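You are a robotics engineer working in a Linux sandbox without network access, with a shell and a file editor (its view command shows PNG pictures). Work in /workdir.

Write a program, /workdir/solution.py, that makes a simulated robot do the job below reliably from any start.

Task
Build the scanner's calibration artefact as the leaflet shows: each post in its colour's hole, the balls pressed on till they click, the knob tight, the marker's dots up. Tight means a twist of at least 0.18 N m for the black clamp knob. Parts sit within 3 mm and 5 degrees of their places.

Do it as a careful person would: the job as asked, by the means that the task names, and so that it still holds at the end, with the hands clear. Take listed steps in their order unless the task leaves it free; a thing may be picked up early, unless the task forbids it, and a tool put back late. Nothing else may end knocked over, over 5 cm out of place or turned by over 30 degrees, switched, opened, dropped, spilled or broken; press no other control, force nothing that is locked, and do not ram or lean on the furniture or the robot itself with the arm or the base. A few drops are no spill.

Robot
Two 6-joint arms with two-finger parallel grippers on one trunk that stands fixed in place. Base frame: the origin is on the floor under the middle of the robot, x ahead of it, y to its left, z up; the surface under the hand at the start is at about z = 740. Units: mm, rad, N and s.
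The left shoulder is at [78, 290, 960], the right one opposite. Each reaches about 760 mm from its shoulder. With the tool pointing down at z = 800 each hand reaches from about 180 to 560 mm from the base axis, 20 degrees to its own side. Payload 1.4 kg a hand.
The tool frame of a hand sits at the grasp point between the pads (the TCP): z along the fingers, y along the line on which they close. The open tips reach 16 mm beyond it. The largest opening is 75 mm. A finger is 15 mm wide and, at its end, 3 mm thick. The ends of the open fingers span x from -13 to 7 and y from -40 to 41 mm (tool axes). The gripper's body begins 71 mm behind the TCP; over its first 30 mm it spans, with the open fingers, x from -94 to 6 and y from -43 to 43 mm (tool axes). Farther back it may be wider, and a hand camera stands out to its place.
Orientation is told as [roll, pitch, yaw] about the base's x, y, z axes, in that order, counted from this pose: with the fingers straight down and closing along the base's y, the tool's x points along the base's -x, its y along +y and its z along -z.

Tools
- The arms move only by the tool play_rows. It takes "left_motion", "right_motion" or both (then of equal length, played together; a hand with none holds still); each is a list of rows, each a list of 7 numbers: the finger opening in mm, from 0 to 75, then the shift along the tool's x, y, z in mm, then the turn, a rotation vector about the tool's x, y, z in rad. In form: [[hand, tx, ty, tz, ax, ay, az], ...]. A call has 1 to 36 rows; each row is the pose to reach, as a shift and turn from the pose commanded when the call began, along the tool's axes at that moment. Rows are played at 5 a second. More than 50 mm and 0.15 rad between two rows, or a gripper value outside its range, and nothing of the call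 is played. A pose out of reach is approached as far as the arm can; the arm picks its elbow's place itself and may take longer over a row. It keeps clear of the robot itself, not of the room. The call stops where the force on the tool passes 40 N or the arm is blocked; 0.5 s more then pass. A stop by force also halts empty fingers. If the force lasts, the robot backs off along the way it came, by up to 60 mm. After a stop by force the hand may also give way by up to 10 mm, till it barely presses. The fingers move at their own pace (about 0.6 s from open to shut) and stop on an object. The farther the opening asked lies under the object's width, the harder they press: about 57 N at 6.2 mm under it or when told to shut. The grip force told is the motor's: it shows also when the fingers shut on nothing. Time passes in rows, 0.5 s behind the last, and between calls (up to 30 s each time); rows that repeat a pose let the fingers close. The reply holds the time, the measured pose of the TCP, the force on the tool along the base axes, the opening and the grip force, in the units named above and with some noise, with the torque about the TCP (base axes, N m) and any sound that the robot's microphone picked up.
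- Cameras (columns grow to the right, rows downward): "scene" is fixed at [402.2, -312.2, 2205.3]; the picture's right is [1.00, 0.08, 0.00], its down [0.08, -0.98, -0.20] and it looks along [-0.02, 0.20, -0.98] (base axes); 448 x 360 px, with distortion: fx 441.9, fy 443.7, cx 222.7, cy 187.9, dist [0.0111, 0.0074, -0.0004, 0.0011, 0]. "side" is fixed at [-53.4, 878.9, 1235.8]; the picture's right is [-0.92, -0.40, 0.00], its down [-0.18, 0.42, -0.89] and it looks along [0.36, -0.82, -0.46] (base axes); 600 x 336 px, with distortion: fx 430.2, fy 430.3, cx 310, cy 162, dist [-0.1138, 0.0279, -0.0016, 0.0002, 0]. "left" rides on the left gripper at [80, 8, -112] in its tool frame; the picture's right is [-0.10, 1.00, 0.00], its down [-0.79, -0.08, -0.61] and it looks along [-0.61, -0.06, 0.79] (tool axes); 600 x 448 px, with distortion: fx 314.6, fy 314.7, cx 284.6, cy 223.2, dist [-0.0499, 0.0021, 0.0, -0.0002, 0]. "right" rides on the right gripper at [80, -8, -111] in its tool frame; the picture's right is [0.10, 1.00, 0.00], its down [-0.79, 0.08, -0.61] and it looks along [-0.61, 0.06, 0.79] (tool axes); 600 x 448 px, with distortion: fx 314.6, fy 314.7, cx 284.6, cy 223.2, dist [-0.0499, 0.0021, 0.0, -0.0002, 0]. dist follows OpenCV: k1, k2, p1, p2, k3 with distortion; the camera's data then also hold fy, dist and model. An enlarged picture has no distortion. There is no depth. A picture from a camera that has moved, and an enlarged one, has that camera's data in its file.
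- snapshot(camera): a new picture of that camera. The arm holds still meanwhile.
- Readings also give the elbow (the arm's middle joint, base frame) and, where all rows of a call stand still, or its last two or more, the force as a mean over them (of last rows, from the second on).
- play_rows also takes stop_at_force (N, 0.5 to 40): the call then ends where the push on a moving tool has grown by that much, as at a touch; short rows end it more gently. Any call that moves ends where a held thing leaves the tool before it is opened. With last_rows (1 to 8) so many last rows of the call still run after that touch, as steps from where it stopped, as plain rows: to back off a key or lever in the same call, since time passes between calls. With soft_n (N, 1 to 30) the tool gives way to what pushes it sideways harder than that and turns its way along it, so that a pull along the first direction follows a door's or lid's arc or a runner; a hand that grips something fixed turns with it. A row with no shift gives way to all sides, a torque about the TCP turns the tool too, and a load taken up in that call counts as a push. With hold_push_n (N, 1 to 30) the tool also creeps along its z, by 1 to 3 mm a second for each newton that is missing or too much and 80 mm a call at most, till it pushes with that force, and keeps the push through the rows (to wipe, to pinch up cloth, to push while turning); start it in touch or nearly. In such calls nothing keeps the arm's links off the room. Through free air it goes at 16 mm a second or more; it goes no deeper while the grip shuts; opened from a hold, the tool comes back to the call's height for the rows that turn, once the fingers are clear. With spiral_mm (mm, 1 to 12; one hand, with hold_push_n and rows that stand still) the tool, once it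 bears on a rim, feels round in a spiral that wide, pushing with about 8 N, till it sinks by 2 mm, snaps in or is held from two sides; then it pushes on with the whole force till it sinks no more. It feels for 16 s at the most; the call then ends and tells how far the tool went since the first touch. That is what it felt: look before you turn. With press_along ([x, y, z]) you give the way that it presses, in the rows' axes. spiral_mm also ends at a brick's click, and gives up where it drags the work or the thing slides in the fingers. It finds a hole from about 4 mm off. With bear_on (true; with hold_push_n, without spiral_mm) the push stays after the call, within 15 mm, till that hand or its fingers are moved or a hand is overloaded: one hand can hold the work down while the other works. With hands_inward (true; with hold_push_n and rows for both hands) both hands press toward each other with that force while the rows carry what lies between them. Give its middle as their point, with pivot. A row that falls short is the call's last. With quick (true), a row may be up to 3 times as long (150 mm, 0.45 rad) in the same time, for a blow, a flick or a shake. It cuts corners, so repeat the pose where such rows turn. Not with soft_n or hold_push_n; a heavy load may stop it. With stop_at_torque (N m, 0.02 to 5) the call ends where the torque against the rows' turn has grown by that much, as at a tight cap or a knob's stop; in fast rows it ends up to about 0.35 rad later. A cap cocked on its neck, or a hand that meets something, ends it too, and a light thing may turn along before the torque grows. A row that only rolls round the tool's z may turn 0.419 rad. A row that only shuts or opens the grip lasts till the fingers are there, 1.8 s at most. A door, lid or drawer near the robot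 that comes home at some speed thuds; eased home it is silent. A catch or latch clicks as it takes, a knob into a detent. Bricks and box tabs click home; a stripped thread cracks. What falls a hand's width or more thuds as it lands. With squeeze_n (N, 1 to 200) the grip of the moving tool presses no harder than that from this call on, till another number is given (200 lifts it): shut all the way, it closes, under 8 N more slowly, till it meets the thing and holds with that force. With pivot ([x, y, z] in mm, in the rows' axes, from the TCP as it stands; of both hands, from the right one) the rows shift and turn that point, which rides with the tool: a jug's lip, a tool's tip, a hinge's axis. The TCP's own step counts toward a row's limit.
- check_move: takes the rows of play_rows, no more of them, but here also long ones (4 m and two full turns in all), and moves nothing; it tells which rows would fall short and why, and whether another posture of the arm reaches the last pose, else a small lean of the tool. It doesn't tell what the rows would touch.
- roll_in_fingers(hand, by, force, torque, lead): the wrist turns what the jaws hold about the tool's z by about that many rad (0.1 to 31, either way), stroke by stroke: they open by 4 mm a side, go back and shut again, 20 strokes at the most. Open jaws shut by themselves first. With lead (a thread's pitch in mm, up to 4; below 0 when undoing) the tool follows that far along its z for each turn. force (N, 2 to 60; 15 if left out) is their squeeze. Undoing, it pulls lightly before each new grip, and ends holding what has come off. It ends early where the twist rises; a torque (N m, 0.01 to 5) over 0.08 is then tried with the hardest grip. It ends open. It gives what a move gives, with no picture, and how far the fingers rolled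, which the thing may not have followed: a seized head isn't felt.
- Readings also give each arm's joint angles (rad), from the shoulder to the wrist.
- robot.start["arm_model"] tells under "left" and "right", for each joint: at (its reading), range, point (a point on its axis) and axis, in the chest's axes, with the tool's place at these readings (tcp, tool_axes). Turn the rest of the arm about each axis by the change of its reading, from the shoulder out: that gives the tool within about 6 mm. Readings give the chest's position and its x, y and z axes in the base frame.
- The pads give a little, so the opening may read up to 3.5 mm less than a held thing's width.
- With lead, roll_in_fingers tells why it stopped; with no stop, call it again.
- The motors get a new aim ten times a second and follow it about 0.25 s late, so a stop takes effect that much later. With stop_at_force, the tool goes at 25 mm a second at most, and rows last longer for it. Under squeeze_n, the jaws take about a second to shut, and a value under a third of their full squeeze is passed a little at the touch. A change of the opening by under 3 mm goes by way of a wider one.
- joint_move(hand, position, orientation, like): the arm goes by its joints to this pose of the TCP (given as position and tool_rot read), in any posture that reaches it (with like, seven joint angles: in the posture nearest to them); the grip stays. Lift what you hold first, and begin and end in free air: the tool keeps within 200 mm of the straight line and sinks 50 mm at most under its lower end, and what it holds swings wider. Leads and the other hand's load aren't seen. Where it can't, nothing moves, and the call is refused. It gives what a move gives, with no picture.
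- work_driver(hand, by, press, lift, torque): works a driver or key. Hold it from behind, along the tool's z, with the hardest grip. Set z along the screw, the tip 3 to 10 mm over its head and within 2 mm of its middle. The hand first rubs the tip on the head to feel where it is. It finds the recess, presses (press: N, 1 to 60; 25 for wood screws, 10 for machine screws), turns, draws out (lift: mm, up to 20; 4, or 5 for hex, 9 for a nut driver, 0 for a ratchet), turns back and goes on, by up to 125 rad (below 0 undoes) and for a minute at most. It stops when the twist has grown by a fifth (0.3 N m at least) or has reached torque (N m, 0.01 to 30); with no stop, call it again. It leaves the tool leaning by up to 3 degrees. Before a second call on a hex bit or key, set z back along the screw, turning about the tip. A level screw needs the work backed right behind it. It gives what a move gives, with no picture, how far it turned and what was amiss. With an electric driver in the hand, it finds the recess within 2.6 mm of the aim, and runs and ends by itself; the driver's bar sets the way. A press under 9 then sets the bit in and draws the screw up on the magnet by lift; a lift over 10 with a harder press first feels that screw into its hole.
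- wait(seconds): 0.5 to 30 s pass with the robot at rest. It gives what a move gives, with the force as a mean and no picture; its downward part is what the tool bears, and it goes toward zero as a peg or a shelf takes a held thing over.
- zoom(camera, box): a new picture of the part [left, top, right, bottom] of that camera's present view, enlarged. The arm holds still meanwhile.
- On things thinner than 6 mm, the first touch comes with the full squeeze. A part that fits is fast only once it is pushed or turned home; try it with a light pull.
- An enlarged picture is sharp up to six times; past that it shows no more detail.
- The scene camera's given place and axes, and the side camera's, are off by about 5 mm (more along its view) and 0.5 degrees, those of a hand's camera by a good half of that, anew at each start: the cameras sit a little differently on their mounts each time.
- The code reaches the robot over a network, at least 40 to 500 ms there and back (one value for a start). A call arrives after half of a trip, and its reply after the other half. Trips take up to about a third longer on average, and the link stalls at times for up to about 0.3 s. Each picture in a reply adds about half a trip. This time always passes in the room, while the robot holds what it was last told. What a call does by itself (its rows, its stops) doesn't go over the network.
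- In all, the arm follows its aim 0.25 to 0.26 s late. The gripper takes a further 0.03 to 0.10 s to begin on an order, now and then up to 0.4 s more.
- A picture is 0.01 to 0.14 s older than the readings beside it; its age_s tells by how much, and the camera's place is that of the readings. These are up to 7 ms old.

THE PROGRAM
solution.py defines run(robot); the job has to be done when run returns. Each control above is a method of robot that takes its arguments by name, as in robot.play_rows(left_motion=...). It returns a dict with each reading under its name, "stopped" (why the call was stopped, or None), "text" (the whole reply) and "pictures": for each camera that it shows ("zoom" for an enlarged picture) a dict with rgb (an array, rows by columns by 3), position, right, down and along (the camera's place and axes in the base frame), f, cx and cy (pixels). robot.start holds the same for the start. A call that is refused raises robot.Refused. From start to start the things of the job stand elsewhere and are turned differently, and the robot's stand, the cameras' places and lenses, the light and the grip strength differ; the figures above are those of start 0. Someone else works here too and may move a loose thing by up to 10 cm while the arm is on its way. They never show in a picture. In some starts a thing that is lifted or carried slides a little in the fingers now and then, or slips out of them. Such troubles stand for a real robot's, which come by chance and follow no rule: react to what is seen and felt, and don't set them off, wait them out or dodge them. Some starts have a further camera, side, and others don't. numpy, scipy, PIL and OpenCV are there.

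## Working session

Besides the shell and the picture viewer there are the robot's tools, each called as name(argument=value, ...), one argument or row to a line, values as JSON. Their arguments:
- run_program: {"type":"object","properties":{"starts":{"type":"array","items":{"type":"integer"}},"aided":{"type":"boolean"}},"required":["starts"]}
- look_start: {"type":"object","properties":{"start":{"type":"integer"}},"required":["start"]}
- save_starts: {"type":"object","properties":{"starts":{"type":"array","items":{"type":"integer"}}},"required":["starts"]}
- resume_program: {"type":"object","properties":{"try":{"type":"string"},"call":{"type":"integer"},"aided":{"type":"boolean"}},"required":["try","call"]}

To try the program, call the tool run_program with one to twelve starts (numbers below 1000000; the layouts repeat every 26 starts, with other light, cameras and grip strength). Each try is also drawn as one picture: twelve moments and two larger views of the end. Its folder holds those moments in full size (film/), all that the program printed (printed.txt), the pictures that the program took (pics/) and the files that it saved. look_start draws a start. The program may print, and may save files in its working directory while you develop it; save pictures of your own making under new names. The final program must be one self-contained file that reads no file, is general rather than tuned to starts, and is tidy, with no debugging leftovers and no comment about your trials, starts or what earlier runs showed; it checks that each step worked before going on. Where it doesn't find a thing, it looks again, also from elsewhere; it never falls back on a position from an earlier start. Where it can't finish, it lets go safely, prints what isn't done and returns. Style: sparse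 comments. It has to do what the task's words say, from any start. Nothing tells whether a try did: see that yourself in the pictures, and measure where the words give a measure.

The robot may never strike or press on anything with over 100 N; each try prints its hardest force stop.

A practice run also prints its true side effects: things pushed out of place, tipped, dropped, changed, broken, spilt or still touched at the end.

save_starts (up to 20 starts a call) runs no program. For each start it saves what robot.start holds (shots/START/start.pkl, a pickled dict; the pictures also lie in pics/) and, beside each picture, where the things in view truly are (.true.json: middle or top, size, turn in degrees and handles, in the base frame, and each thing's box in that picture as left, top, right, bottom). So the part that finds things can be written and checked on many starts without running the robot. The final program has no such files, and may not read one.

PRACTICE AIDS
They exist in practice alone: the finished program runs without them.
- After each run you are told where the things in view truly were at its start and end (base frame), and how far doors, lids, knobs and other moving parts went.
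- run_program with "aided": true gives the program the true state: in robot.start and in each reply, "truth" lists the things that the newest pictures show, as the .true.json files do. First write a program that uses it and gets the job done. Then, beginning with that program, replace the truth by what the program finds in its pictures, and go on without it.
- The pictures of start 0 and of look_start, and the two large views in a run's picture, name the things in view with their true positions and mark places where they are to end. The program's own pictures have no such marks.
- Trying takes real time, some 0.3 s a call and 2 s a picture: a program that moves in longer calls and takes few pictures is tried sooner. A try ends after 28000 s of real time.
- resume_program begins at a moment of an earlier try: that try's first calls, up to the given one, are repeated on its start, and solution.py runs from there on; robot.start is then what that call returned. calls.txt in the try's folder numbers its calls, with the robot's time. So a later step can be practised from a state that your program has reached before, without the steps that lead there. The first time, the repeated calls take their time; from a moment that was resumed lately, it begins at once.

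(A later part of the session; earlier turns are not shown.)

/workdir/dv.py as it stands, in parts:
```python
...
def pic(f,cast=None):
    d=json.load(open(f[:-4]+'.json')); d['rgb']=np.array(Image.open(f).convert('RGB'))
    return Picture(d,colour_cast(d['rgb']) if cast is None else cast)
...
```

```bash
cd /workdir && cat src/i_find.py src/j_plan.py
```

```text
# Finding the kit in a picture from above.

def stitch(whole, tiles):
    """One large picture without distortion, from a camera's picture and its enlargements."""
    f = float(np.median([tile.f[0] for tile in tiles]))
    corners = np.vstack([tile.ray([[0, 0], tile.size - 1])[:, :2] * f for tile in tiles])
    low, high = corners.min(0).round(), corners.max(0).round()
    uv = np.dstack(np.meshgrid(np.arange(low[0], high[0]), np.arange(low[1], high[1])))
    rays = np.dstack([uv / f, np.ones(uv.shape[:2])])
    coarse = sample(whole.rgb, whole.pixel(rays)).astype(np.float32)
    total, weights = 1e-3 * coarse, np.full(uv.shape[:2], 1e-3)
    for tile in tiles:
        at = tile.pixel(rays)
        weight = np.clip(np.minimum(at, tile.size - 1 - at).min(-1), 0, 8)
        part = cv2.remap(tile.rgb, *np.float32(at).transpose(2, 0, 1), cv2.INTER_CUBIC, borderMode=cv2.BORDER_REPLICATE)
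        plain = (weight > 0) & (part.max(-1) < 245) & (coarse.max(-1) < 245)
        gain = np.median(coarse[plain].mean(-1) / (part[plain].mean(-1) + 1e-3)) if plain.any() else 1.0
        total, weights = total + part * (gain * weight)[..., None], weights + weight
    rgb = np.float32(total / weights[..., None])
    return dict(rgb=rgb, gain=160 / np.median(rgb[weights > 1]), f=f, cx=-low[0], cy=-low[1],
                position=whole.T[:3, 3], right=whole.T[:3, 0], down=whole.T[:3, 1], along=whole.T[:3, 2])


class Chart:
    """A picture redrawn as a map of the plane at height z; columns are x, rows are y."""

    def __init__(self, picture, z, step):
        self.z, self.step = z, step
        self.xy = np.dstack(np.meshgrid(np.arange(120, 800, step), np.arange(-720, 720, step)))
        P = apply(inv(picture.T), np.dstack([self.xy, np.full(self.xy.shape[:2], z)]))
        uv = picture.pixel(P)
        self.seen = np.float32(picture.inside(uv) & (P[..., 2] > 0))
        rgb = sample(cv2.GaussianBlur(picture.smooth, (0, 0), 0.3 * step), uv)
        self.flat = Picture(dict(rgb=rgb, gain=picture.gain, f=1, cx=0, cy=0, position=UP,
                                 right=(1, 0, 0), down=(0, 1, 0), along=UP), picture.cast)
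        self.grain = cv2.GaussianBlur(self.flat.grain() * self.seen[..., None], (0, 0), 0.7)

    def match(self, shape, T):
        """How well the shape, posed as T above the origin, fits at each point of the map."""
        n = int(np.abs(apply(T, shape.skin)[:, :2]).max() / self.step) + 4
        eye = apply(inv(T), [0, 0, 1e4])
        P, _, across, _ = shape.edges(eye, self.step)
        P, across = apply(T, P), unit((across @ T[:3, :3].T)[:, :2])
        low = P[:, 2] < self.z + 25
        kernel = np.zeros((2 * n + 1, 2 * n + 1, 2), np.float32)
        double = np.c_[across[:, 0] ** 2 - across[:, 1] ** 2, 2 * across[:, 0] * across[:, 1]]
        np.add.at(kernel, tuple((P[low, 1::-1] / self.step + n).round().astype(int).T), double[low] / low.sum())
        heat = sum(cv2.filter2D(self.grain[..., k], -1, kernel[..., k]) for k in (0, 1))
        cells = np.dstack([*np.meshgrid(*[np.arange(-n, n + 1) * self.step] * 2), np.full(kernel.shape[:2], self.z)])
        names = shape.colours(eye, apply(inv(T), cells.reshape(-1, 3)))[1]
        colours = set(names) - {""}
        for name in colours:
            mask = np.float32(names == name).reshape(kernel.shape[:2])
            rim = cv2.dilate(mask, np.ones((7, 7))) - cv2.dilate(mask, np.ones((3, 3)))
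            kernel = mask / mask.sum() - 0.5 * rim / max(rim.sum(), 1)
            heat += cv2.filter2D(self.flat.colour(name) * self.seen, -1, kernel) / len(colours)
        return heat


def likeness(picture, shape, T, others=()):
    """How well the picture shows the shape's colours at pose T (camera axes), where no other thing explains them."""
    uv = picture.pixel(apply(T, shape.skin))
    uv = np.dstack(np.meshgrid(*np.linspace(uv.min(0), uv.max(0), 40).T)).reshape(-1, 2)
    uv = uv[picture.inside(uv)]
    if not len(uv):
        return 0.0
    rays, back = picture.ray(uv), inv(T)
    t, names = shape.colours(back[:3, 3], apply(back, rays))
    news = np.ones(len(uv))
    for other, S in others:
        depth, behind = other.colours(inv(S)[:3, 3], apply(inv(S), rays))
        news[behind == names] = 0.3
        names[depth < t] = ""
    shares = [(sample(picture.colour(name), uv[None])[0] * news)[names == name].mean()
              for name in set(names) - {""} if (names == name).sum() > 12]
    return float(np.mean(shares)) if shares else 0.0


def ground(things, P, solids=None):
    """Height of whatever lies under the points; solids=1 leaves out what stands up from a plate."""
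    z = np.full(len(P), TABLE_Z)
    for thing in things:
        back = inv(thing.T)
        eye = apply(back, [*P[:, :2].mean(0), 1e5])
        for solid in thing.shape.solids[:solids]:
            enter, leave = solid.cut(eye, apply(back, P * [1, 1, 0]) - eye)
            z = np.where(enter < leave, np.maximum(z, 1e5 * (1 - enter)), z)
    return z


def resting(kind, R, xy, supports):
    """The pose of a part, turned by R, with its middle over xy and lying on the supports."""
    shape = SHAPES[kind]
    P = (shape.skin - shape.middle) @ R.T
    foot = np.array([*xy, 0.0])
    if is_round(kind):
        z = ground(supports, foot + circle(np.zeros(3), UP, 5, 5, 8)[0], 1)
        foot[2] = np.median(z)
    else:
        sole = P[P[:, 2] < P[:, 2].min() + 1]
        sole = np.vstack([sole * k for k in (1, 0.85, 0.7, 0.5, 0.3)])
        A = np.c_[sole[:, :2], np.ones(len(sole))]
        a, b, foot[2] = optimize.linprog([0, 0, 1], -A, -ground(supports, sole + foot), bounds=(None, None)).x
        R = swing(UP, [-a, -b, 1]) @ R
    return pose(foot - P[:, 2].min() * UP - R @ shape.middle, R)


def doubt(T, shift, lift, tilt, spin):
    """Covariance of a pose that is sure to these amounts along and about the room's axes."""
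    R = np.kron(np.eye(2), T[:3, :3])
    return R.T @ np.diag(np.square([shift, shift, lift, tilt, tilt, spin])) @ R


def peaks(heat, count, apart):
    heat, found = heat.copy(), []
    for _ in range(count):
        row, column = np.unravel_index(heat.argmax(), heat.shape)
        found.append((row, column))
        cv2.circle(heat, (int(column), int(row)), int(apart), -9.0, -1)
    return found


def find(picture, kind, count, known, rests=None):
    """The likeliest things of a kind in a picture, with their scores; known things hide or carry them."""
    shape, camera = SHAPES[kind], inv(picture.T)
    loose = family(kind) in RESTS
    step, pitch = (1.5, 10) if loose else (3.0, 2)
    others = [(t.shape, camera @ t.T) for t in known]
    supports = [t for t in known if family(t.kind) in ("tray", "base")]
    found = []
    for R in rests or [np.eye(3)]:
        if loose:
            T = resting(kind, R, (0, 0), [])
            z = 4 + (apply(T, shape.middle)[2] if is_round(kind) else apply(T, shape.skin)[:, 2].max())
        else:
            T = pose([0, 0, TABLE_Z + PLATE * (kind == "base")])
            z = apply(T, shape.middle)[2]
        span = {"base": (0, 360), "tray": (-30, 30), "leaflet": (-30, 30)}.get(family(kind), (0, 180))
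        yaws = np.radians(np.arange(*span, pitch + (kind == "base")))
        if is_round(kind) and abs(R[2, 2]) > 0.99:
            yaws = yaws[:1]
        chart = Chart(picture, z, step)
        heat, best = np.full(chart.seen.shape, -9.0, np.float32), np.zeros(chart.seen.shape)
        for yaw in yaws:
            here = chart.match(shape, pose(R=rz(yaw)) @ T)
            best[here > heat], heat = yaw, np.maximum(heat, here)
        if loose:
            P = np.dstack([chart.xy, np.full(heat.shape, z)]).reshape(-1, 3)
            for t in known:
                if t.kind == "leaflet":
                    back = inv(t.T)
                    heat[np.isfinite(t.shape.first_hit(apply(back, picture.T[:3, 3]), apply(back, P))[0]).reshape(heat.shape)] = -9
        for cell in peaks(heat, count + (6 if loose else 1), 20 / step):
            flips = (0, np.pi) if loose and len(yaws) > 1 and abs(R[2, 2]) < 0.99 else (0,)
            tall = family(kind) == "post" and len(yaws) == 1
            slant = (picture.T[:2, 3] - chart.xy[cell]) / (picture.T[2, 3] - z)
            for flip, rise in itertools.product(flips, (-20, 0, 20) if tall else (0,)):
                turned, xy = rz(best[cell] + flip) @ R, chart.xy[cell] + rise * slant
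                S = resting(kind, turned, xy, supports) if loose else pose([*xy, T[2, 3]], turned)
                for search in (8 if tall else 4, 0):
                    fit = Fit([picture], shape, camera @ S, doubt(S, 8, 0.5, 0.01, 0.15), others, search)
                    S = picture.T @ fit.T
                    if loose:
                        S = resting(kind, rz(turn_of(S[:3, :3] @ turned.T)[2]) @ turned, apply(S, shape.middle)[:2], supports)
                found.append((fit.support * likeness(picture, shape, fit.T, others), Thing(kind, S)))
    kept = []
    for score, thing in sorted(found, key=lambda f: -f[0]):
        if all(norm(thing.middle - t.middle) > 16 for _, t in kept):
            kept.append((score, thing))
    return kept


# Room for the hands, and the choice of grips.

CELL, CORNER = 2.0, np.array([-300.0, -1000.0])
SWELL = (3, 6, 12, 24)


class Relief:
    """The heights of everything in the room, as maps swollen sideways by several margins."""

    def __init__(self, things):
        xy = CORNER + CELL * np.dstack(np.meshgrid(np.arange(650), np.arange(1000), indexing="ij"))
        x, y = xy[..., 0], np.abs(xy[..., 1])
        z = np.select([np.hypot(x - 60, y - 300) < 55, (x < 150) & (y < 435)], [1000, 855], TABLE_Z).astype(np.float32)
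        for thing in things:
            P = apply(thing.T, thing.shape.skin)
            (a, b), (c, d) = self.cell(P.min(0) - 4), self.cell(P.max(0) + 4)
            part = xy[a:c, b:d].reshape(-1, 2)
            if len(part):
                z[a:c, b:d] = np.maximum(z[a:c, b:d], ground([thing], np.c_[part, part[:, 0]]).reshape(c - a, d - b))
        self.maps = [cv2.dilate(z, cv2.getStructuringElement(cv2.MORPH_ELLIPSE, (r + 1 - r % 2,) * 2)) for r in SWELL]

    @staticmethod
    def cell(P):
        return np.clip((P[..., :2] - CORNER) / CELL + 0.5, 0, [649, 999]).astype(int)

    def clearance(self, P, level):
        """How far points lie above whatever is near them."""
        cells = self.cell(P)
        return P[..., 2] - self.maps[level][cells[..., 0], cells[..., 1]]


@functools.lru_cache(None)
def hand_points(width):
    """Points on the fingers, the body, the camera and the wrist, and the room that each needs below it."""
    palm = [(x, y, -66) for x in np.linspace(-94, 6, 7) for y in np.linspace(-45, 45, 7)]
    lumps = [Globe(r, at).skin() for r, at in ((38, (88, 0, -122)), (52, WRIST_IN_TOOL), (55, (-44, 0, -240)))]
    P = np.unique(np.vstack([hand_shape(width).skin, palm, *lumps]).round(1), axis=0)
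    return P, 1.2 + 0.045 * (16 - P[:, 2])


def part_width(kind):
    return float(np.ptp(SHAPES[kind].skin[:, 1]))


def opening(kind):
    return min(75, round(part_width(kind)) + 18)


def symmetries(kind):
    n = 24 if is_round(kind) else 4 if kind == "marker" else 2
    return np.array([pose(R=rz(2 * np.pi * k / n)) for k in range(n)])


@functools.lru_cache(None)
def grips(kind):
    """Tool poses in the part's axes, all closing along its y, and how poor a hold each one gives."""
    top = SHAPES[kind].skin[:, 2].max()
    points = {"block": [(x, z, 11, abs(x) / 15 + (z - 6) / 4) for x in (-14, 0, 14) for z in (6, 7.5, 9, 10.5)],
              "marker": [(x, z, d, abs(x) / 10 + abs(z - 11) / 8 + d / 10) for x in (-6, 0, 6) for z in (11, 15) for d in (7, 11)],
              "knob": [(0, 18, d, d / 10) for d in (7, 11)],
              "ball": [(0, BALL_Z, d, d / 6) for d in (4, 8)],
              "post": [(0, z, d, d / 6 + abs(z - 0.62 * top) / 40) for z in np.arange(top - 16, 27, -7) for d in (4, 10, 12)]}
    hand = hand_points(opening(kind))[0]
    poses, costs = [], []
    for x, z, depth, cost in points[family(kind)]:
        for lean in np.radians(np.arange(-48, 49, 6) if family(kind) == "block" else np.arange(-180, 180, 6)):
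            G = pose([x, 0, z], tool_axes(0, lean)) @ pose([2, 0, -depth])
            if SHAPES[kind].distance(apply(G, hand)).min() > 4:
                poses.append(G)
                costs.append(cost)
    return np.array(poses), np.array(costs)


def stance_cost(arm, relief, T, width, lean=0.25):
    """How poor each of a stack of tool poses is: little reach or room to spare, or leaning otherwise than by lean."""
    higher = T.copy()
    higher[..., 2, 3] += 35
    margin = np.minimum(arm.reach(T)[1], arm.reach(higher)[1] + 0.03)
    able = (margin > 0.05) & (T[..., 2, 2] < -0.55)
    cost = np.full(margin.shape, np.inf)
    if able.any():
        S, (points, room) = T[able], hand_points(width)
        P = np.einsum("nij,kj->nki", S[:, :3, :3], points) + S[:, None, :3, 3]
        free = [(relief.clearance(P, level) > room).all(1) for level in range(3)]
        leans = np.arctan2(-S[:, 2, 0], -S[:, 2, 2])
        q = arm.reach(S)[0]
        cost[able] = (np.select(free[::-1], [0, 0.7, 3], np.inf) + 4 * ramp(margin[able], 0.2, 0.05) ** 2 + 0.3 * np.abs(q[:, 5]) +
                      np.abs(q[:, 4] - np.pi / 2) + 4 * (leans - lean) ** 2 + 20 * S[:, 2, 1] ** 2)
    return cost


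class Rest:
    """A part's pose, with the cost of holding it there for each arm, grip and equivalent pose."""

    def __init__(self, arms, relief, kind, T, lean=0.25):
        self.poses = T @ symmetries(kind)
        self.tools = self.poses[None] @ grips(kind)[0][:, None]
        self.cost = np.array([stance_cost(arm, relief, self.tools, opening(kind), lean) for arm in arms])

    def ban(self, a, T):
        near = np.linalg.norm(self.tools[..., :3, 3] - T[:3, 3], axis=-1) < 10
        self.cost[a][near & ((self.tools[..., :3, :3] * T[:3, :3]).sum((-1, -2)) > 2.97)] = np.inf


Move = collections.namedtuple("Move", "cost part arm grip target final")


def plan(arms, relief, part, goal, spots, allowed):
    """The first move of the cheapest way to the goal, if need be by way of rests on the table."""
    kind = part.kind
    G, holds = grips(kind)
    here = Rest(arms, relief, kind, part.T)
    rests = [Rest(arms, relief, kind, goal, 0.42 if kind == "ball" else 0.25)]
    rests[0].cost *= 1.5
    for _ in range(40):
        best = np.array([rest.cost.min(-1) for rest in rests])
        left = np.r_[0, np.full(len(rests) - 1, np.inf)]
        for _ in range(3):
            left[1:] = (best[1:] + (best + left[:, None, None]).min(0) + holds).min((1, 2)) + 4
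        total = best + left[:, None, None] + here.cost.min(-1) + holds
        n, a, g = np.unravel_index(total.argmin(), total.shape)
        if total[n, a, g] > 10 and len(rests) == 1 and len(spots):
            for R in RESTS[family(kind)][:2 if part.T[2, 2] < -0.3 else 1]:
                for yaw in np.radians([0] if is_round(kind) and R[2, 2] > 0.99 else np.arange(0, 180, 30)):
                    T = resting(kind, rz(yaw) @ R, (0, 0), [])
                    rests += [Rest(arms, relief, kind, shifted(T, [*xy, 0])) for xy in spots]
            continue
        if not np.isfinite(total[n, a, g]):
            break
        ends = [(rest, rest.cost[a, g].argmin()) for rest in (here, rests[n])]
        refused = [(rest, s) for rest, s in ends if not allowed(arms[a], rest.tools[g, s])]
        for rest, s in refused:
            rest.ban(a, rest.tools[g, s])
        if not refused:
            grip = inv(part.T) @ here.tools[g, ends[0][1]]
            return Move(total[n, a, g], part, arms[a], grip, rests[n].tools[g, ends[1][1]] @ inv(grip), n == 0)
    return Move(np.inf, part, None, None, None, False)
```

```bash
cd /workdir && cat src/k_job.py src/x_dev.py src/e13.py src/e14.py; cat L.py dv.py nt.sh; ls runs
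```

```text
class Step:
    """A part's place on the base, the height over it at which the part first engages, and the push that seats it."""

    def __init__(self, kind, place, entry, force, point=(0, 0, 0)):
        self.kind, self.T, self.entry, self.force, self.point = kind, pose(place), entry, force, np.array(point, float)

    def goal(self, B, T):
        """The pose in its place on a base at B that is nearest to a part's pose T."""
        S = B @ self.T
        if is_round(self.kind):
            return pose(S[:3, 3], swing(T[:3, 2], S[:3, 2]) @ T[:3, :3])
        return max(S @ symmetries(self.kind), key=lambda C: C[:3, 0] @ T[:3, 0])


STEPS = ([Step(colour + " block", (62, 40, i * THICK), STUD_TOP - i * THICK, 6) for i, colour in enumerate(BLOCKS)] +
         [Step("knob", (*STUD, 3 * THICK), STUD_TOP - 3 * THICK, 5), Step("marker", (*FRAME, 0), 7, 8)] +
         [Step(colour + " post", (*at, -SPIGOT), SPIGOT, 16) for colour, at in HOLES] +
         [Step("ball", (*at, POSTS[colour] - SPIGOT - TIP), TIP, 30) for colour, at in HOLES])


class Job:
    def __init__(self, robot):
        self.robot = robot
        self.arms = [Arm(robot, hand) for hand in HANDS]
        self.eyes = {arm: Eye(robot, arm) for arm in self.arms}
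        self.fixed, self.loose, self.built = [], [], []
        self.base, self.spots, self.held = None, [], None

    def assembly(self):
        """The base with what is built on it."""
        thing = Thing("base", self.base.T)
        thing.shape = Shape(thing.shape.solids + [solid.moved(step.T[:3, 3]) for step in self.built
                                                  for solid in SHAPES[step.kind].solids])
        return thing

    def things(self, but=None):
        return self.fixed + [self.assembly()] + [t for t in self.loose if t is not but and t is not self.held]

    # Survey and calibration

    def overview(self):
        """A sharp picture of the table from the scene camera."""
        whole = View(self.robot.snapshot(camera="scene")["pictures"]["scene"])
        table = np.array(list(itertools.product(np.arange(150, 750, 15), np.arange(-660, 650, 15), [750])))
        uv = whole.pixel(apply(inv(whole.T), table))
        uv = uv[whole.inside(uv)]
        size = whole.size * whole.f[0] / (whole.T[2, 3] - TABLE_Z)
        counts = np.ceil((np.ptp(uv, axis=0) - 4) / (size - 4)).astype(int)
        tiles = []
        for corner in itertools.product(*map(np.linspace, uv.min(0), uv.max(0) - size, counts)):
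            if ((uv >= np.add(corner, 2)) & (uv <= corner + size - 2)).all(1).any():
                corners = [int(v) for v in (*corner, *(corner + size + 1))]
                tiles.append(View(self.robot.zoom(camera="scene", box=corners)["pictures"]["zoom"]))
        return Picture(stitch(whole, tiles), colour_cast(whole.rgb))

    def survey(self):
        picture = self.overview()
        for kind in ("leaflet", "beige tray", "blue tray"):
            self.fixed.append(find(picture, kind, 1, self.fixed)[0][1])
        self.base = find(picture, "base", 1, self.fixed)[0][1]
        self.loose = []
        for kind, count in collections.Counter(step.kind for step in STEPS if step not in self.built).items():
            found = find(picture, kind, count, self.things(), RESTS["post"] if kind == "red post" else None)
            self.loose += [thing for _, thing in found[:count]]
        chart = Chart(picture, TABLE_Z, 4.0)
        bare = cv2.blur(chart.flat.colour("table") * chart.seen, (15, 15))
        self.spots = chart.xy[::10, ::10][bare[::10, ::10] > 0.6]

    def calibrate(self, arm):
        eye, middle = self.eyes[arm], self.base.T[:3, 3]
        outward = np.arctan2(middle[1] - 300 * SIDE[arm.hand], middle[0] - 60)
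        for yaw, lean in ((0, 0.15), (0.9, 0.35), (-0.9, 0.35)):
            self.travel(arm, pose(middle, tool_axes(outward + yaw, lean)) @ pose([45, 0, -150]), land=False)
            picture, base = eye.picture(), self.assembly()
            fit = wide_fit(picture, base.shape, inv(picture.T) @ base.T, eye.hiding(), 45,
                           np.radians([-8, -4, 0, 4, 8]), (0.94, 1, 1.06))
            note("calibrate", arm.hand, fit.support)  # dev
            if fit.support > 0.5:
                eye.learn(fit.T, base.T, [0.7] * 3 + [0.003] * 3)

    # Moving

    def travel(self, arm, T, land=True):
        """Go to a pose, rising over whatever is in the way."""
        for other in self.arms:
            if other is not arm and np.abs(other.q - PARK).max() > 0.15:
                self.move(other, other.at(PARK), True)
        self.move(arm, T, land)

    def move(self, arm, T, land):
        relief, goal = Relief(self.things()), arm.solve(T)
        points, room = hand_points(round(max(arm.grip, arm.width)))
        if self.held and self.holder is arm:
            load = apply(self.H, self.held.shape.skin)
            points, room = np.vstack([points, load]), np.r_[room, np.zeros(len(load))]
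        count = 2 + int(np.abs((goal - arm.q) * [550, 450, 300, 250, 250, 250]).max() / 36)
        poses = [arm.at(q) for q in np.linspace(arm.q, goal, count)]
        rise = [max(0, (22 + room - relief.clearance(apply(S, points), 3)).max()) for S in poses]
        over = [shifted(S, dz * UP) for S, dz in zip(poses, ndimage.maximum_filter1d(rise, 5))]
        path = arm.line(poses[0], over[0], 25) + [arm.solve(S) for S in over]
        stopped = arm.play(path + path[-1:] * 2)
        if land and not stopped and norm(arm.T[:3, 3] - T[:3, 3]) > 12:
            stopped = arm.glide(T, 14)
        if stopped:
            raise Trouble(stopped)

    # Looking

    def sight(self, arm, part, search, learn=False):
        """Measure a loose part anew. Tells how well the picture bears that out."""
        eye = self.eyes[arm]
        picture = eye.picture(part.middle, 2 * (part.shape.reach + search) + 12)
        others, T = eye.hiding(self.near(part)), part.T
        tilt = 0.012 if is_round(part.kind) else 0.1 if learn else 0.02
        for reach in (search, 0):
            fit = Fit([picture], part.shape, inv(eye.T) @ T, doubt(T, search / 2, search / 4, tilt, 0.1), others, reach)
            T = eye.T @ fit.T
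        score = fit.support * likeness(picture, part.shape, fit.T, others)
        note("sight", part.kind, fit.support, score, T[:3, 3] - part.T[:3, 3], np.degrees(turn_of(T @ inv(part.T))))  # dev
        if score > 0.2:
            if learn:
                eye.learn(fit.T @ pose(part.shape.middle), part.T @ pose(part.shape.middle), [3, 3, 2, 9, 9, 9])
            part.T = eye.T @ fit.T
        return score

    def near(self, part):
        return [t for t in self.things(part) if norm(t.middle - part.middle) < t.shape.reach + 160]

    def sight_held(self, arm, slack, picture=None):
        """Measure the held part's pose in the fingers; slack is how far it may have slid."""
        eye, part = self.eyes[arm], self.held
        picture = picture or eye.picture(apply(arm.T @ self.H, part.shape.middle), 2 * part.shape.reach + 30)
        R = np.kron(np.eye(2), self.H[:3, :3])
        sigma = R.T @ np.diag(np.square([slack, 0.5, slack, 0.01, slack / 40, 0.01])) @ R
        fit = Fit([picture], part.shape, inv(arm.mount) @ self.H, sigma, eye.hiding(), slack)
        note("held", fit.support, gap(self.H, arm.mount @ fit.T) * [1, 1, 1, 57, 57, 57])  # dev
        self.H = arm.mount @ fit.T
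        part.T = arm.T @ self.H
        return fit.support

    def sight_base(self, arm, at, others, pictures=()):
        """The base's pose as this hand sees it, measured around a point."""
        eye, base = self.eyes[arm], self.assembly()
        pictures = [eye.picture(), *pictures]
        base.shape.middle = apply(inv(base.T), at)
        fit = Fit(pictures, base.shape, inv(eye.T) @ base.T, [3] * 3 + [0.012] * 3, eye.hiding(others), 8)
        note("base", fit.support, gap(base.T, eye.T @ fit.T) * [1, 1, 1, 57, 57, 57])  # dev
        if fit.support > 0.45:
            eye.learn(fit.T, base.T, [1.0] * 3 + [0.004] * 3)
        return eye.T @ fit.T

    # Handling

    def plan(self, step):
        for spots in ([], self.free_spots()):
            moves = [plan(self.arms, Relief(self.things(part)), part, self.base.T @ step.T, spots, Arm.allows)
                     for part in self.loose if part.kind == step.kind]
            move = min(moves, key=lambda m: m.cost)
            if move.cost < 10:
                break
        note("plan", step.kind, move.cost, move.arm and move.arm.hand, move.final)  # dev
        return move

    def free_spots(self):
        relief = Relief(self.things())
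        ring = circle(TABLE_Z * UP, UP, 35, 20)[0]
        return [xy for xy in self.spots if relief.clearance(np.vstack([ring, ring * [0.3, 0.3, 1]]) + [*xy, 0], 3).min() > -1]

    def pick(self, part, arm, G):
        arm.grip = opening(part.kind)
        self.travel(arm, shifted(part.T @ G, 55 * UP))
        self.sight(arm, part, 20, learn=True)
        T = part.T @ G
        arm.settle(shifted(T, 45 * UP))
        arm.glide(shifted(T, 1.5 * UP))
        self.sight(arm, part, 4)
        T = part.T @ G
        note("at grasp", gap(T, arm.T) * [1, 1, 1, 57, 57, 57])  # dev
        for _ in range(3):
            dq, size = arm.correction((0, 0, 0), T[:3, 3])
            if size[1] < 2:
                break
            arm.trim(dq * (size > 1))
        arm.nudge((0, 0, 0), T[:3, 3], None if is_round(part.kind) else T, sink=False, within=0.8)
        note("trimmed", gap(T, arm.T) * [1, 1, 1, 57, 57, 57])  # dev
        arm.squeeze(0.0)
        self.held, self.holder, self.H = part, arm, inv(arm.T) @ part.T
        self.H = shifted(self.H, [0, -apply(self.H, part.shape.middle)[1], 0])
        note("shut", arm.width, gap(T, arm.T) * [1, 1, 1, 57, 57, 57])  # dev
        if abs(arm.width - part_width(part.kind)) > 4:
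            raise Trouble("no grip")
        arm.glide(shifted(arm.T, 35 * UP))
        self.sight_held(arm, 3)

    def aim(self, arm, step, miss):
        """Hover with the held part just over its place, and line it up by sight. Returns its goal."""
        eye, part = self.eyes[arm], self.held
        for look in range(4):
            part.T = arm.T @ self.H
            picture = eye.picture(part.middle - (0.3 * part.shape.reach + 4) * UP, 2 * part.shape.reach + 50)
            self.sight_held(arm, 3 if look == 0 else 1, picture)
            goal = step.goal(self.sight_base(arm, apply(self.base.T, step.T[:3, 3] + step.entry * UP), [part], [picture]), part.T)
            gate = goal[:3, 3] + miss + (step.entry - 1.5) * UP
            T = shifted(goal, (step.entry + 6) * UP) @ inv(self.H)
            note("aim", gate - (arm.T @ self.H)[:3, 3], np.degrees(turn_of(T @ inv(arm.T))))  # dev
            if look == 0:
                arm.settle(T)
            if not arm.nudge(self.H[:3, 3], gate, None if is_round(part.kind) else T) and look:
                break
        return goal

    def seat(self, arm, step):
        part = self.held
        self.travel(arm, shifted(step.goal(self.base.T, part.T), (step.entry + 14) * UP) @ inv(self.H))

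import pickle, time, sys
np.set_printoptions(precision=2, suppress=True, linewidth=220)
LOG = []
DEV = {}
def note(*a):
    r = DEV.get('robot')
    print(f"[{r.n if r else 0}]", *[f"{v:.2f}" if isinstance(v, float) else v for v in a], file=DEV.setdefault('out', None) or DEV.__setitem__('out', open('notes.txt', 'w')) or DEV['out'], flush=True)
def keep(tag, **k):
    LOG.append(dict(tag=tag, **k))
class Pk(pickle.Pickler):
    def persistent_id(self, o):
        if isinstance(o, Counted): return ('robot', 0)
        if isinstance(o, type) and globals().get(o.__name__) is o: return ('class', o.__name__)
        if isinstance(o, Step): return ('step', STEPS.index(o))
        if isinstance(o, Shape):
            for k, s in SHAPES.items():
                if s is o: return ('shape', k)
class Up(pickle.Unpickler):
    def persistent_load(self, p):
        return {'robot': lambda k: DEV.get('robot'), 'class': lambda k: globals()[k], 'shape': lambda k: SHAPES[k], 'step': lambda k: STEPS[k]}[p[0]](p[1])
def dump():
    pickle.dump(LOG, open('log.pkl', 'wb'))
def save(job, name, **more):
    job.more = more; job.call = DEV['robot'].n
    with open(name + '.pkl', 'wb') as f: Pk(f).dump(job)
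    note('SAVED', name)
def load_job(f):
    job = Up(open('/workdir/runs/' + f + '.pkl', 'rb')).load()
    if 'robot' in DEV: DEV['robot'].n = job.call
    return job
def extra(r):
    return ' | '.join(l for l in r['text'].split('\n') if not l.startswith(('stops so far', 'left_', 'right_', 'chest', 'time_s', 'left joints', 'right joints')))
class Counted:
    def __init__(self, robot):
        self._r = robot; self.n = 0; self.start = robot.start; self.Refused = robot.Refused; DEV['robot'] = self; self.truth = robot.start.get('truth')
    def __getattr__(self, k):
        f = getattr(self._r, k)
        def g(**kw):
            self.n += 1
            r = f(**kw)
            if r.get('truth'): self.truth = r['truth']
            for p in r.get('pictures', {}).values(): p['call'] = self.n
            if k not in ('snapshot', 'zoom', 'check_move') and extra(r).strip(): note('   reply', k, extra(r)[:260])
            return r
        return g
_pi = Picture.__init__
def _pinit(self, data, cast):
    _pi(self, data, cast); self.call = data.get('call')
Picture.__init__ = _pinit
_fi = Fit.__init__
def _finit(self, pictures, shape, guess, sigma, others=(), search=0.0):
    _fi(self, pictures, shape, guess, sigma, others, search)
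    if getattr(pictures[0], 'call', None):
        name = lambda s: next((k for k, v in SHAPES.items() if v is s), None) or ('hand' if len(s.solids) == 7 else 'asm')
        keep(sys._getframe(1).f_code.co_name, calls=[p.call for p in pictures], cast=pictures[0].cast, kind=name(shape), n=len(shape.solids), guess=guess, sigma=sigma, X=self.T,
             support=self.support, others=[(name(s), T, len(s.solids), float(s.skin[:, 1][s.skin[:, 2] > 10].max() * 2 - 4.4) if name(s) == 'hand' else 0) for s, T in others], cam=pictures[0].T, middle=shape.middle)
Fit.__init__ = _finit
NAMES = {'artefact base': 'base', 'long post': 'blue post', 'medium post': 'yellow post', 'short post': 'red post', 'large step block': 'grey block',
         'medium step block': 'orange block', 'small step block': 'green block', 'dot marker block': 'marker', 'reference ball': 'ball', 'black clamp knob': 'knob'}

def height(job, arm, goal):
    return (arm.T @ job.H)[:3, 3] - goal[:3, 3]
def fetch(job, step):
    job.spots = []
    c, part, arm, G, T, fin = job.plan(step)
    job.pick(part, arm, G)
    job.travel(arm, shifted(T, (step.entry + 10) * UP) @ inv(job.H))
    return arm, part
def put(job, arm, step):
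    part = job.held; foot = job.H[:3, 3]
    for attempt in range(4):
        goal = job.aim(arm, step, np.zeros(3)); foot = job.H[:3, 3]
        arm.peck(foot, height(job, arm, goal)[2] - step.entry + 6); note('pecked', height(job, arm, goal) - step.entry * UP)
        for F in (3, 5):
            if height(job, arm, goal)[2] < step.entry - 3: break
            arm.push(apply(arm.T, foot), F); note('pushed', height(job, arm, goal) - step.entry * UP)
        if height(job, arm, goal)[2] < step.entry - 3: break
        arm.relax(); arm.glide(shifted(goal, (step.entry + 8) * UP) @ inv(job.H))
    else:
        raise Trouble('no entry')
    arm.relax()
    if height(job, arm, goal)[2] > 4:
        arm.glide(shifted(goal, -1 * UP) @ inv(job.H), 4); note('lowered', height(job, arm, goal))
    return goal
def release(job, arm, step, goal):
    part = job.held; part.T = arm.T @ job.H
    job.sight_held(arm, 1); B = job.sight_base(arm, goal[:3, 3], [part]); note('IN PLACE?', gap(step.goal(B, part.T), part.T) * [1, 1, 1, 57, 57, 57])
    arm.relax(); arm.squeeze(opening(part.kind)); arm.glide(shifted(arm.T, 45 * UP)); job.held = None
    part.T = goal; job.sight(arm, part, 4); B = job.sight_base(arm, goal[:3, 3], [part]); note('PLACED', gap(step.goal(B, part.T), part.T) * [1, 1, 1, 57, 57, 57])
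    job.loose.remove(part); job.built.append(step)
def run(robot):
    robot = Counted(robot)
    try:
        job = Job(robot)
        for arm in job.arms: arm.play([PARK] * 3)
        job.survey()
        for arm in job.arms: job.calibrate(arm); note(arm.hand, np.degrees(arm.offset), arm.shift)
        save(job, 'cal')
        for i, step in enumerate(STEPS):
            if step.kind == 'knob': continue
            arm, part = fetch(job, step); save(job, f'held{i}')
            goal = put(job, arm, step)
            for F in (4, 8, 12, 16, 22, 28):
                if F > step.force: break
                arm.push(apply(arm.T, job.H[:3, 3]), F, float(F < 14)); note('pressed', F, height(job, arm, goal))
            release(job, arm, step, goal); save(job, f'done{i}')
    finally:
        dump()

def run(robot):
    robot = Counted(robot); rng = np.random.default_rng(int(robot.start['left_position'][0] * 10))
    A = [Arm(robot, h) for h in HANDS]
    for a in A: a.play([PARK] * 3)
    while len(LOG) < 350:
        a = A[rng.integers(2)]; p = np.array([rng.uniform(150, 290), rng.uniform(-200, 600) * SIDE[a.hand], rng.uniform(750, 930)])
        T = pose(p, tool_axes(np.arctan2(p[1] - 300 * SIDE[a.hand], p[0] - 60) + rng.uniform(-2, 2), rng.uniform(-.7, .7)))
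        q, m = a.reach(T)
        if m < 0.06: continue
        P = apply(T, hand_points(50)[0])
        if np.maximum(P[:, 0] - 130, P[:, 2] - 900).min() < -10 or np.maximum(P[:, 0] - 130, P[:, 2] - 900).min() > 70: continue
        far = a.solve(pose([400, 300 * SIDE[a.hand], 980], tool_axes(0, .3)))
        r = robot.check_move(**{a.hand + '_motion': a.rows([far, a.solve(shifted(T, [60, 0, 100])), q])})
        keep('probe', hand=a.hand, q=q, T=T, text=r['text'], keys={k: v for k, v in r.items() if k != 'text'})
    dump()
for _f in('src/a_geom.py','src/c_cam.py','src/d_shape.py','src/e_kit.py','src/f_fit.py','src/g_arm.py','src/h_world.py','src/i_find.py','src/j_plan.py','src/k_job.py','dv.py'): exec(compile(open('/workdir/'+_f).read(),_f,'exec'))
import json,glob,pickle,sys,os
from PIL import Image
def load(f):
    d=json.load(open(f[:-4]+'.json')); d['rgb']=np.array(Image.open(f).convert('RGB')); return View(d)
def show(im,out='v/a.png',s=1):
    if s!=1: im=cv2.resize(im,None,fx=s,fy=s,interpolation=cv2.INTER_CUBIC)
    Image.fromarray(im).save(out)
def tile(ims,cols,out='v/a.png',s=1):
    h=max(i.shape[0] for i in ims);w=max(i.shape[1] for i in ims)
    W=np.zeros((h*((len(ims)+cols-1)//cols),w*min(cols,len(ims)),3),np.uint8)
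    for j,i in enumerate(ims): W[(j//cols)*h:(j//cols)*h+i.shape[0],(j%cols)*w:(j%cols)*w+i.shape[1]]=i if i.ndim==3 else i[...,None]
    show(W,out,s)
np.set_printoptions(precision=2,suppress=True,linewidth=200)
def pic(f,cast=None):
    d=json.load(open(f[:-4]+'.json')); d['rgb']=np.array(Image.open(f).convert('RGB'))
    return Picture(d,colour_cast(d['rgb']) if cast is None else cast)
def draw(p,items,s=2,crop=None):
    im=cv2.resize(p.rgb,None,fx=s,fy=s,interpolation=cv2.INTER_CUBIC); allp=[]
    for shape,T,others,col in items:
        t=Trace(p,shape,T,others); allp.append(t.uv)
        for u in t.uv: cv2.circle(im,tuple(np.round(((u+.5)*s-.5)*16).astype(int)),14,col,-1,cv2.LINE_AA,4)
    if crop:
        c=np.vstack(allp).mean(0)*s; x,y=np.clip(c-crop/2,0,np.maximum(np.array(im.shape[1::-1])-crop,0)).astype(int); im=im[y:y+crop,x:x+crop]
    return im
def rpy(T): return np.degrees(Rotation.from_matrix(T[:3,:3]).as_euler('xyz'))
from scipy.spatial import cKDTree
def refine(make,par,data,sigma,rounds=3,loose=2.0):
    """data: list of [picture,T,others,guess]; refines the shape parameters in par (dict)."""
    names=list(par)
    for it in range(rounds):
        sh=make(**par); shk=[make(**{**par,k:par[k]+0.01}) for k in names]
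        A=np.eye(len(names))/loose**2;b=np.zeros(len(names));sup=[]
        for d in data:
            p,T,oth=d[:3]
            f=Fit([p],sh,T if len(d)<4 else d[3],sigma,oth,search=0 if len(d)<4 else 4); d[1]=f.T; sup.append(f.support)
            t=Trace(p,sh,f.T,oth)
            if len(t.P)<10: continue
            off,st=t.peaks(max(3,1.5*t.scale)); w=st*np.exp(-.5*(off/max(1.5,0.8*t.scale))**2); i=w.argmax(1); e=np.arange(len(i)); r=off[e,i]; w=w[e,i]**2
            Jp=np.array([((p.pixel(apply(f.moved(x),t.P))-t.uv)*t.normal).sum(1)/x.sum() for x in np.diag([.01]*3+[1e-4]*3)]).T
            Js=[]
            for s in shk:
                k=Trace(p,s,f.T,oth); dist,j=cKDTree(k.P).query(t.P); Js.append(np.where(dist<0.05,((k.uv[j]-t.uv)*t.normal).sum(1)/0.01,0))
            J=np.c_[np.array(Js).T,Jp]; Hh=J.T@(J*w[:,None]); g=J.T@(w*r); n=len(names); Hh[n:,n:]+=f.prior
            if len(d)>3: g[n:]-=f.prior@gap(f.guess@f.middle,f.T@f.middle)
            K=Hh[:n,n:]@np.linalg.inv(Hh[n:,n:]); A+=Hh[:n,:n]-K@Hh[n:,:n]; b+=g[:n]-K@g[n:]
        dx=np.linalg.solve(A,b); par={k:float(par[k]+x) for k,x in zip(names,dx)}
        print(round(np.mean(sup),3),{k:round(v,2) for k,v in par.items()})
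    print('sd',np.sqrt(np.diag(np.linalg.inv(A))))
    return par
COL=[(220,0,0),(0,140,0),(0,0,255),(200,120,0),(160,0,160),(0,160,160),(90,90,90)]
def plot(series,w=420,h=260,title='',dots=True):
    im=np.full((h,w,3),255,np.uint8); S=[np.c_[np.arange(len(s)),s] if np.ndim(s)==1 else np.asarray(s) for s in series]
    a=np.vstack(S); lo,hi=a.min(0),a.max(0); hi=np.maximum(hi,lo+1e-6)
    f=lambda p:np.c_[40+(p[:,0]-lo[0])/(hi[0]-lo[0])*(w-50),h-20-(p[:,1]-lo[1])/(hi[1]-lo[1])*(h-40)].round().astype(np.int32)
    for y in np.linspace(lo[1],hi[1],5):
        v=f(np.array([[lo[0],y]]))[0,1]; cv2.line(im,(40,v),(w,v),(220,220,220)); cv2.putText(im,'%.3g'%y,(0,v+4),0,.35,(0,0,0))
    for x in np.linspace(lo[0],hi[0],5):
        u=f(np.array([[x,lo[1]]]))[0,0]; cv2.line(im,(u,20),(u,h-20),(220,220,220)); cv2.putText(im,'%.3g'%x,(u-14,h-5),0,.35,(0,0,0))
    for s,c in zip(S,COL*5):
        P=f(s); cv2.polylines(im,[P],False,c,1,cv2.LINE_AA)
        if dots:
            for p in P: cv2.circle(im,tuple(p),1,c,-1)
    cv2.putText(im,title,(45,13),0,.45,(0,0,0)); return im
def lp(l):
    return Picture(l['pic'],l['pic']['cast'])
def logs(run,*tags): return [l for l in pickle.load(open(f'runs/{run}/log.pkl','rb')) if not tags or l['tag'] in tags]
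def hid(l): return [(hand_shape(round(l['width'])),inv(l['mount']))]
def sv(n):
    d=pickle.load(open(f'sv/{n}.pkl','rb')); p=Picture(d,d['cast']); p.truth=d['truth']; return p
SV=[0,1,2,3,4,5,7,8,9,10,12,13,14,15,18,19]
def u8(a): return np.clip(a,0,255).astype(np.uint8)
def ortho(v,x0,x1,y0,y1,z,s=1):
    ys,xs=np.mgrid[x1:x0:-1/s,y1:y0:-1/s]; P=np.dstack([ys,xs,np.full(xs.shape,z)]); uv=v.pixel(apply(inv(v.T),P))
    return u8(sample(v.rgb,uv)*v.inside(uv)[...,None])
def overlay(p,things,s=1):
    im=u8(cv2.resize(p.rgb,None,fx=s,fy=s,interpolation=cv2.INTER_CUBIC))
    for t in things:
        tr=Trace(p,t.shape,inv(p.T)@t.T,(),2.5)
        for u in tr.uv: cv2.circle(im,tuple(np.round(((u+.5)*s-.5)*16).astype(int)),8,(255,0,255),-1,cv2.LINE_AA,4)
    return im
def found(n): return [Thing(k,T) for k,T in pickle.load(open(f'sv/found{n}.pkl','rb'))]
def fpic(run,l,i=0):
    f=glob.glob(f'runs/{run}/pics/%03d_*.png'%l['calls'][i])[0]; p=pic(f,l['cast']); p.T=l['cam']; return p
def fshape(name,n,w=0):
    if name=='hand': return hand_shape(round(w))
    if name!='asm': return SHAPES[name]
    S=list(SHAPES['base'].solids)
    for st in DEVSTEPS:
        if len(S)>=n: break
        S+=[s.moved(st.T[:3,3]) for s in SHAPES[st.kind].solids]
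    return Shape(S)
def fothers(l): return [(fshape(k,n,w),T) for k,T,n,w in l['others']]
def fshow(run,l,i=0,s=1,X=None):
    p=fpic(run,l,i); im=draw(p,[(fshape(l['kind'],l['n']),l['X'] if X is None else X,fothers(l),(255,0,255))],s); cv2.putText(im,f"{l['calls'][i]} {l['support']:.2f}",(4,18),0,.6,(255,0,0),2); return im
DEVSTEPS=[s for s in STEPS if s.kind not in('knob',)]
#!/bin/sh
# nt.sh RUN FROM TO [grep -v pattern]
awk -F'[][]' -v a=$2 -v b=$3 '$2>=a && $2<=b' runs/$1/notes.txt | grep -v "${4:-SAVED}" | sed 's/  */ /g; s/\[ /[/g; s/ \]/]/g' | cut -c1-${W:-130}
002_start9
003_start9
004_start9
005_start1
005_start10
005_start14
005_start2
006_start14
007_start3
007_start5
008_start3
008_start5
009_start17
009_start2
010_start17
011_start17
012_start0
012_start12
012_start13
012_start15
012_start18
012_start19
012_start3
012_start4
012_start5
012_start7
012_start8
012_start9
013_start17
014_start17
015_start0
015_start17
016_start0
016_start17
017_start17
017_start6
```

```bash
cd /workdir && ls runs/017_start17; sed -n '1,30p' runs/017_start17/calls.txt | cut -c1-150; ls runs/017_start17/pics | head -30; tail -5 runs/017_start17/calls.txt | cut -c1-150; ls runs/017_start17/pics | tail -4; tail -5 runs/017_start17/notes.txt | cut -c1-150; cat t14.py
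```

```text
cal.pkl
calls.txt
done0.pkl
done1.pkl
done10.pkl
done11.pkl
done12.pkl
done2.pkl
done4.pkl
done5.pkl
done6.pkl
done7.pkl
done8.pkl
done9.pkl
film
film.png
held0.pkl
held1.pkl
held10.pkl
held11.pkl
held12.pkl
held2.pkl
held4.pkl
held5.pkl
held6.pkl
held7.pkl
held8.pkl
held9.pkl
log.pkl
notes.txt
pics
printed.txt
solution.py
1 3.6 s play_rows
2 7.4 s play_rows
3 7.7 s snapshot
4 8.1 s zoom
5 8.5 s zoom
6 8.9 s zoom
7 9.3 s zoom
8 9.7 s zoom
9 10.2 s zoom
10 10.6 s zoom
11 11.0 s zoom
12 11.4 s zoom
13 11.8 s zoom
14 12.2 s zoom
15 12.6 s zoom
16 50.7 s play_rows
17 51.7 s play_rows
18 52.0 s snapshot
19 57.0 s play_rows
20 57.2 s snapshot
21 63.3 s play_rows
22 63.6 s snapshot
23 72.3 s play_rows
24 80.5 s play_rows
25 82.1 s play_rows
26 82.4 s snapshot
27 86.8 s play_rows
28 87.0 s snapshot
29 93.2 s play_rows
30 93.5 s snapshot
000_left.json
000_left.png
000_right.json
000_right.png
000_scene.json
000_scene.png
000_side.json
000_side.png
004_scene.json
004_scene.png
005_zoom.json
005_zoom.png
006_zoom.json
006_zoom.png
007_zoom.json
007_zoom.png
008_zoom.json
008_zoom.png
009_zoom.json
009_zoom.png
010_zoom.json
010_zoom.png
011_zoom.json
011_zoom.png
012_zoom.json
012_zoom.png
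013_zoom.json
013_zoom.png
014_zoom.json
014_zoom.png
746 1373.0 s play_rows
747 1375.1 s play_rows
748 1376.9 s play_rows
749 1378.5 s play_rows
750 1379.5 s joint_move
788_right.json
788_right.png
798_zoom.json
798_zoom.png
[746]    reply play_rows stops so far: 3
[747]    reply play_rows stops so far: 3
[748]    reply play_rows left hand out of reach, approached as far as the arm can: row 5 (row 5: the arm would meet the robot's body; short by 9.0 mm 
[749]    reply play_rows stops so far: 3
[750]    reply joint_move stops so far: 3
exec(open('L.py').read())
run='017_start17'; L=logs(run); last={(l['calls'][0],l['kind']):l for l in L}
B=[l for (c,k),l in last.items() if k=='ball']
print([(l['calls'][0],l['tag'][6:],round(l['support'],2)) for l in B]); print(B[0]['cast'],B[-3]['cast'])
sel=[B[i] for i in (0,1,2,3,9,10,11,13,14)]
tile([fshow(run,l) for l in sel],3,s=0.66)
for l in sel: p=fpic(run,l); u=p.pixel(apply(l['X'],[0,0,20])).astype(int); print(chroma(p.smooth[u[1],u[0]])-l['cast'],p.smooth[u[1],u[0]].round(),end=';')
```

```bash
cd /workdir && python3 - <<'E'
import re
s=open('dv.py').read()
s=s.replace('''    f=glob.glob(f'runs/{run}/pics/%03d_*.png'%l['calls'][i])[0]; p=pic(f,l['cast']); p.T=l['cam']; return p''','''    p=pic(picfile(run,l['calls'][i]),l['cast']); p.T=l['cam']; return p
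@functools.lru_cache(None)
def picmap(run):
    calls=[int(x.split()[0]) for x in open(f'runs/{run}/calls.txt') if x.split()[-1] in('snapshot','zoom')]
    fs=sorted([f for f in glob.glob(f'runs/{run}/pics/*.png') if '/000_' not in f],key=lambda f:int(f.split('/')[-1].split('_')[0]))
    return dict(zip(calls[::-1],fs[::-1]))
def picfile(run,call): return picmap(run)[call]''')
open('dv.py','w').write(s)
E
grep -c -E "snapshot|zoom" runs/017_start17/calls.txt; ls runs/017_start17/pics/*.png | grep -v /000_ | wc -l; python3 t14.py
```

```text
196
196
[(562, '', 0.42), (566, '', 0.08), (572, 'held', 0.09), (575, 'held', 0.39), (579, 'held', 0.34), (583, 'held', 0.34), (586, 'held', 0.34), (598, 'held', 0.34), (603, '', 0.53), (617, '', 0.46), (623, '', 0.32), (628, 'held', 0.4), (631, 'held', 0.49), (642, 'held', 0.49), (650, 'held', 0.5), (653, 'held', 0.49), (664, 'held', 0.46), (669, '', 0.44), (678, '', 0.51), (684, '', 0.35), (697, 'held', 0.51), (699, 'held', 0.47), (711, 'held', 0.47), (717, 'held', 0.45), (727, 'held', 0.43), (732, '', 0.46), (743, '', 0.47)]
[ 0.01 -0.01] [-0.   -0.01]
[ 0.04 -0.07] [83. 80. 73.];[-0.01 -0.11] [76. 76. 67.];[ 0.01 -0.07] [82. 81. 74.];[ 0.04 -0.05] [77. 73. 68.];[ 0.03 -0.04] [103. 100.  95.];[-0.01  0.01] [81. 82. 82.];[ 0.01 -0.02] [79. 79. 77.];[ 0.03 -0.08] [70. 68. 61.];[ 0.02 -0.08] [74. 73. 66.];
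```

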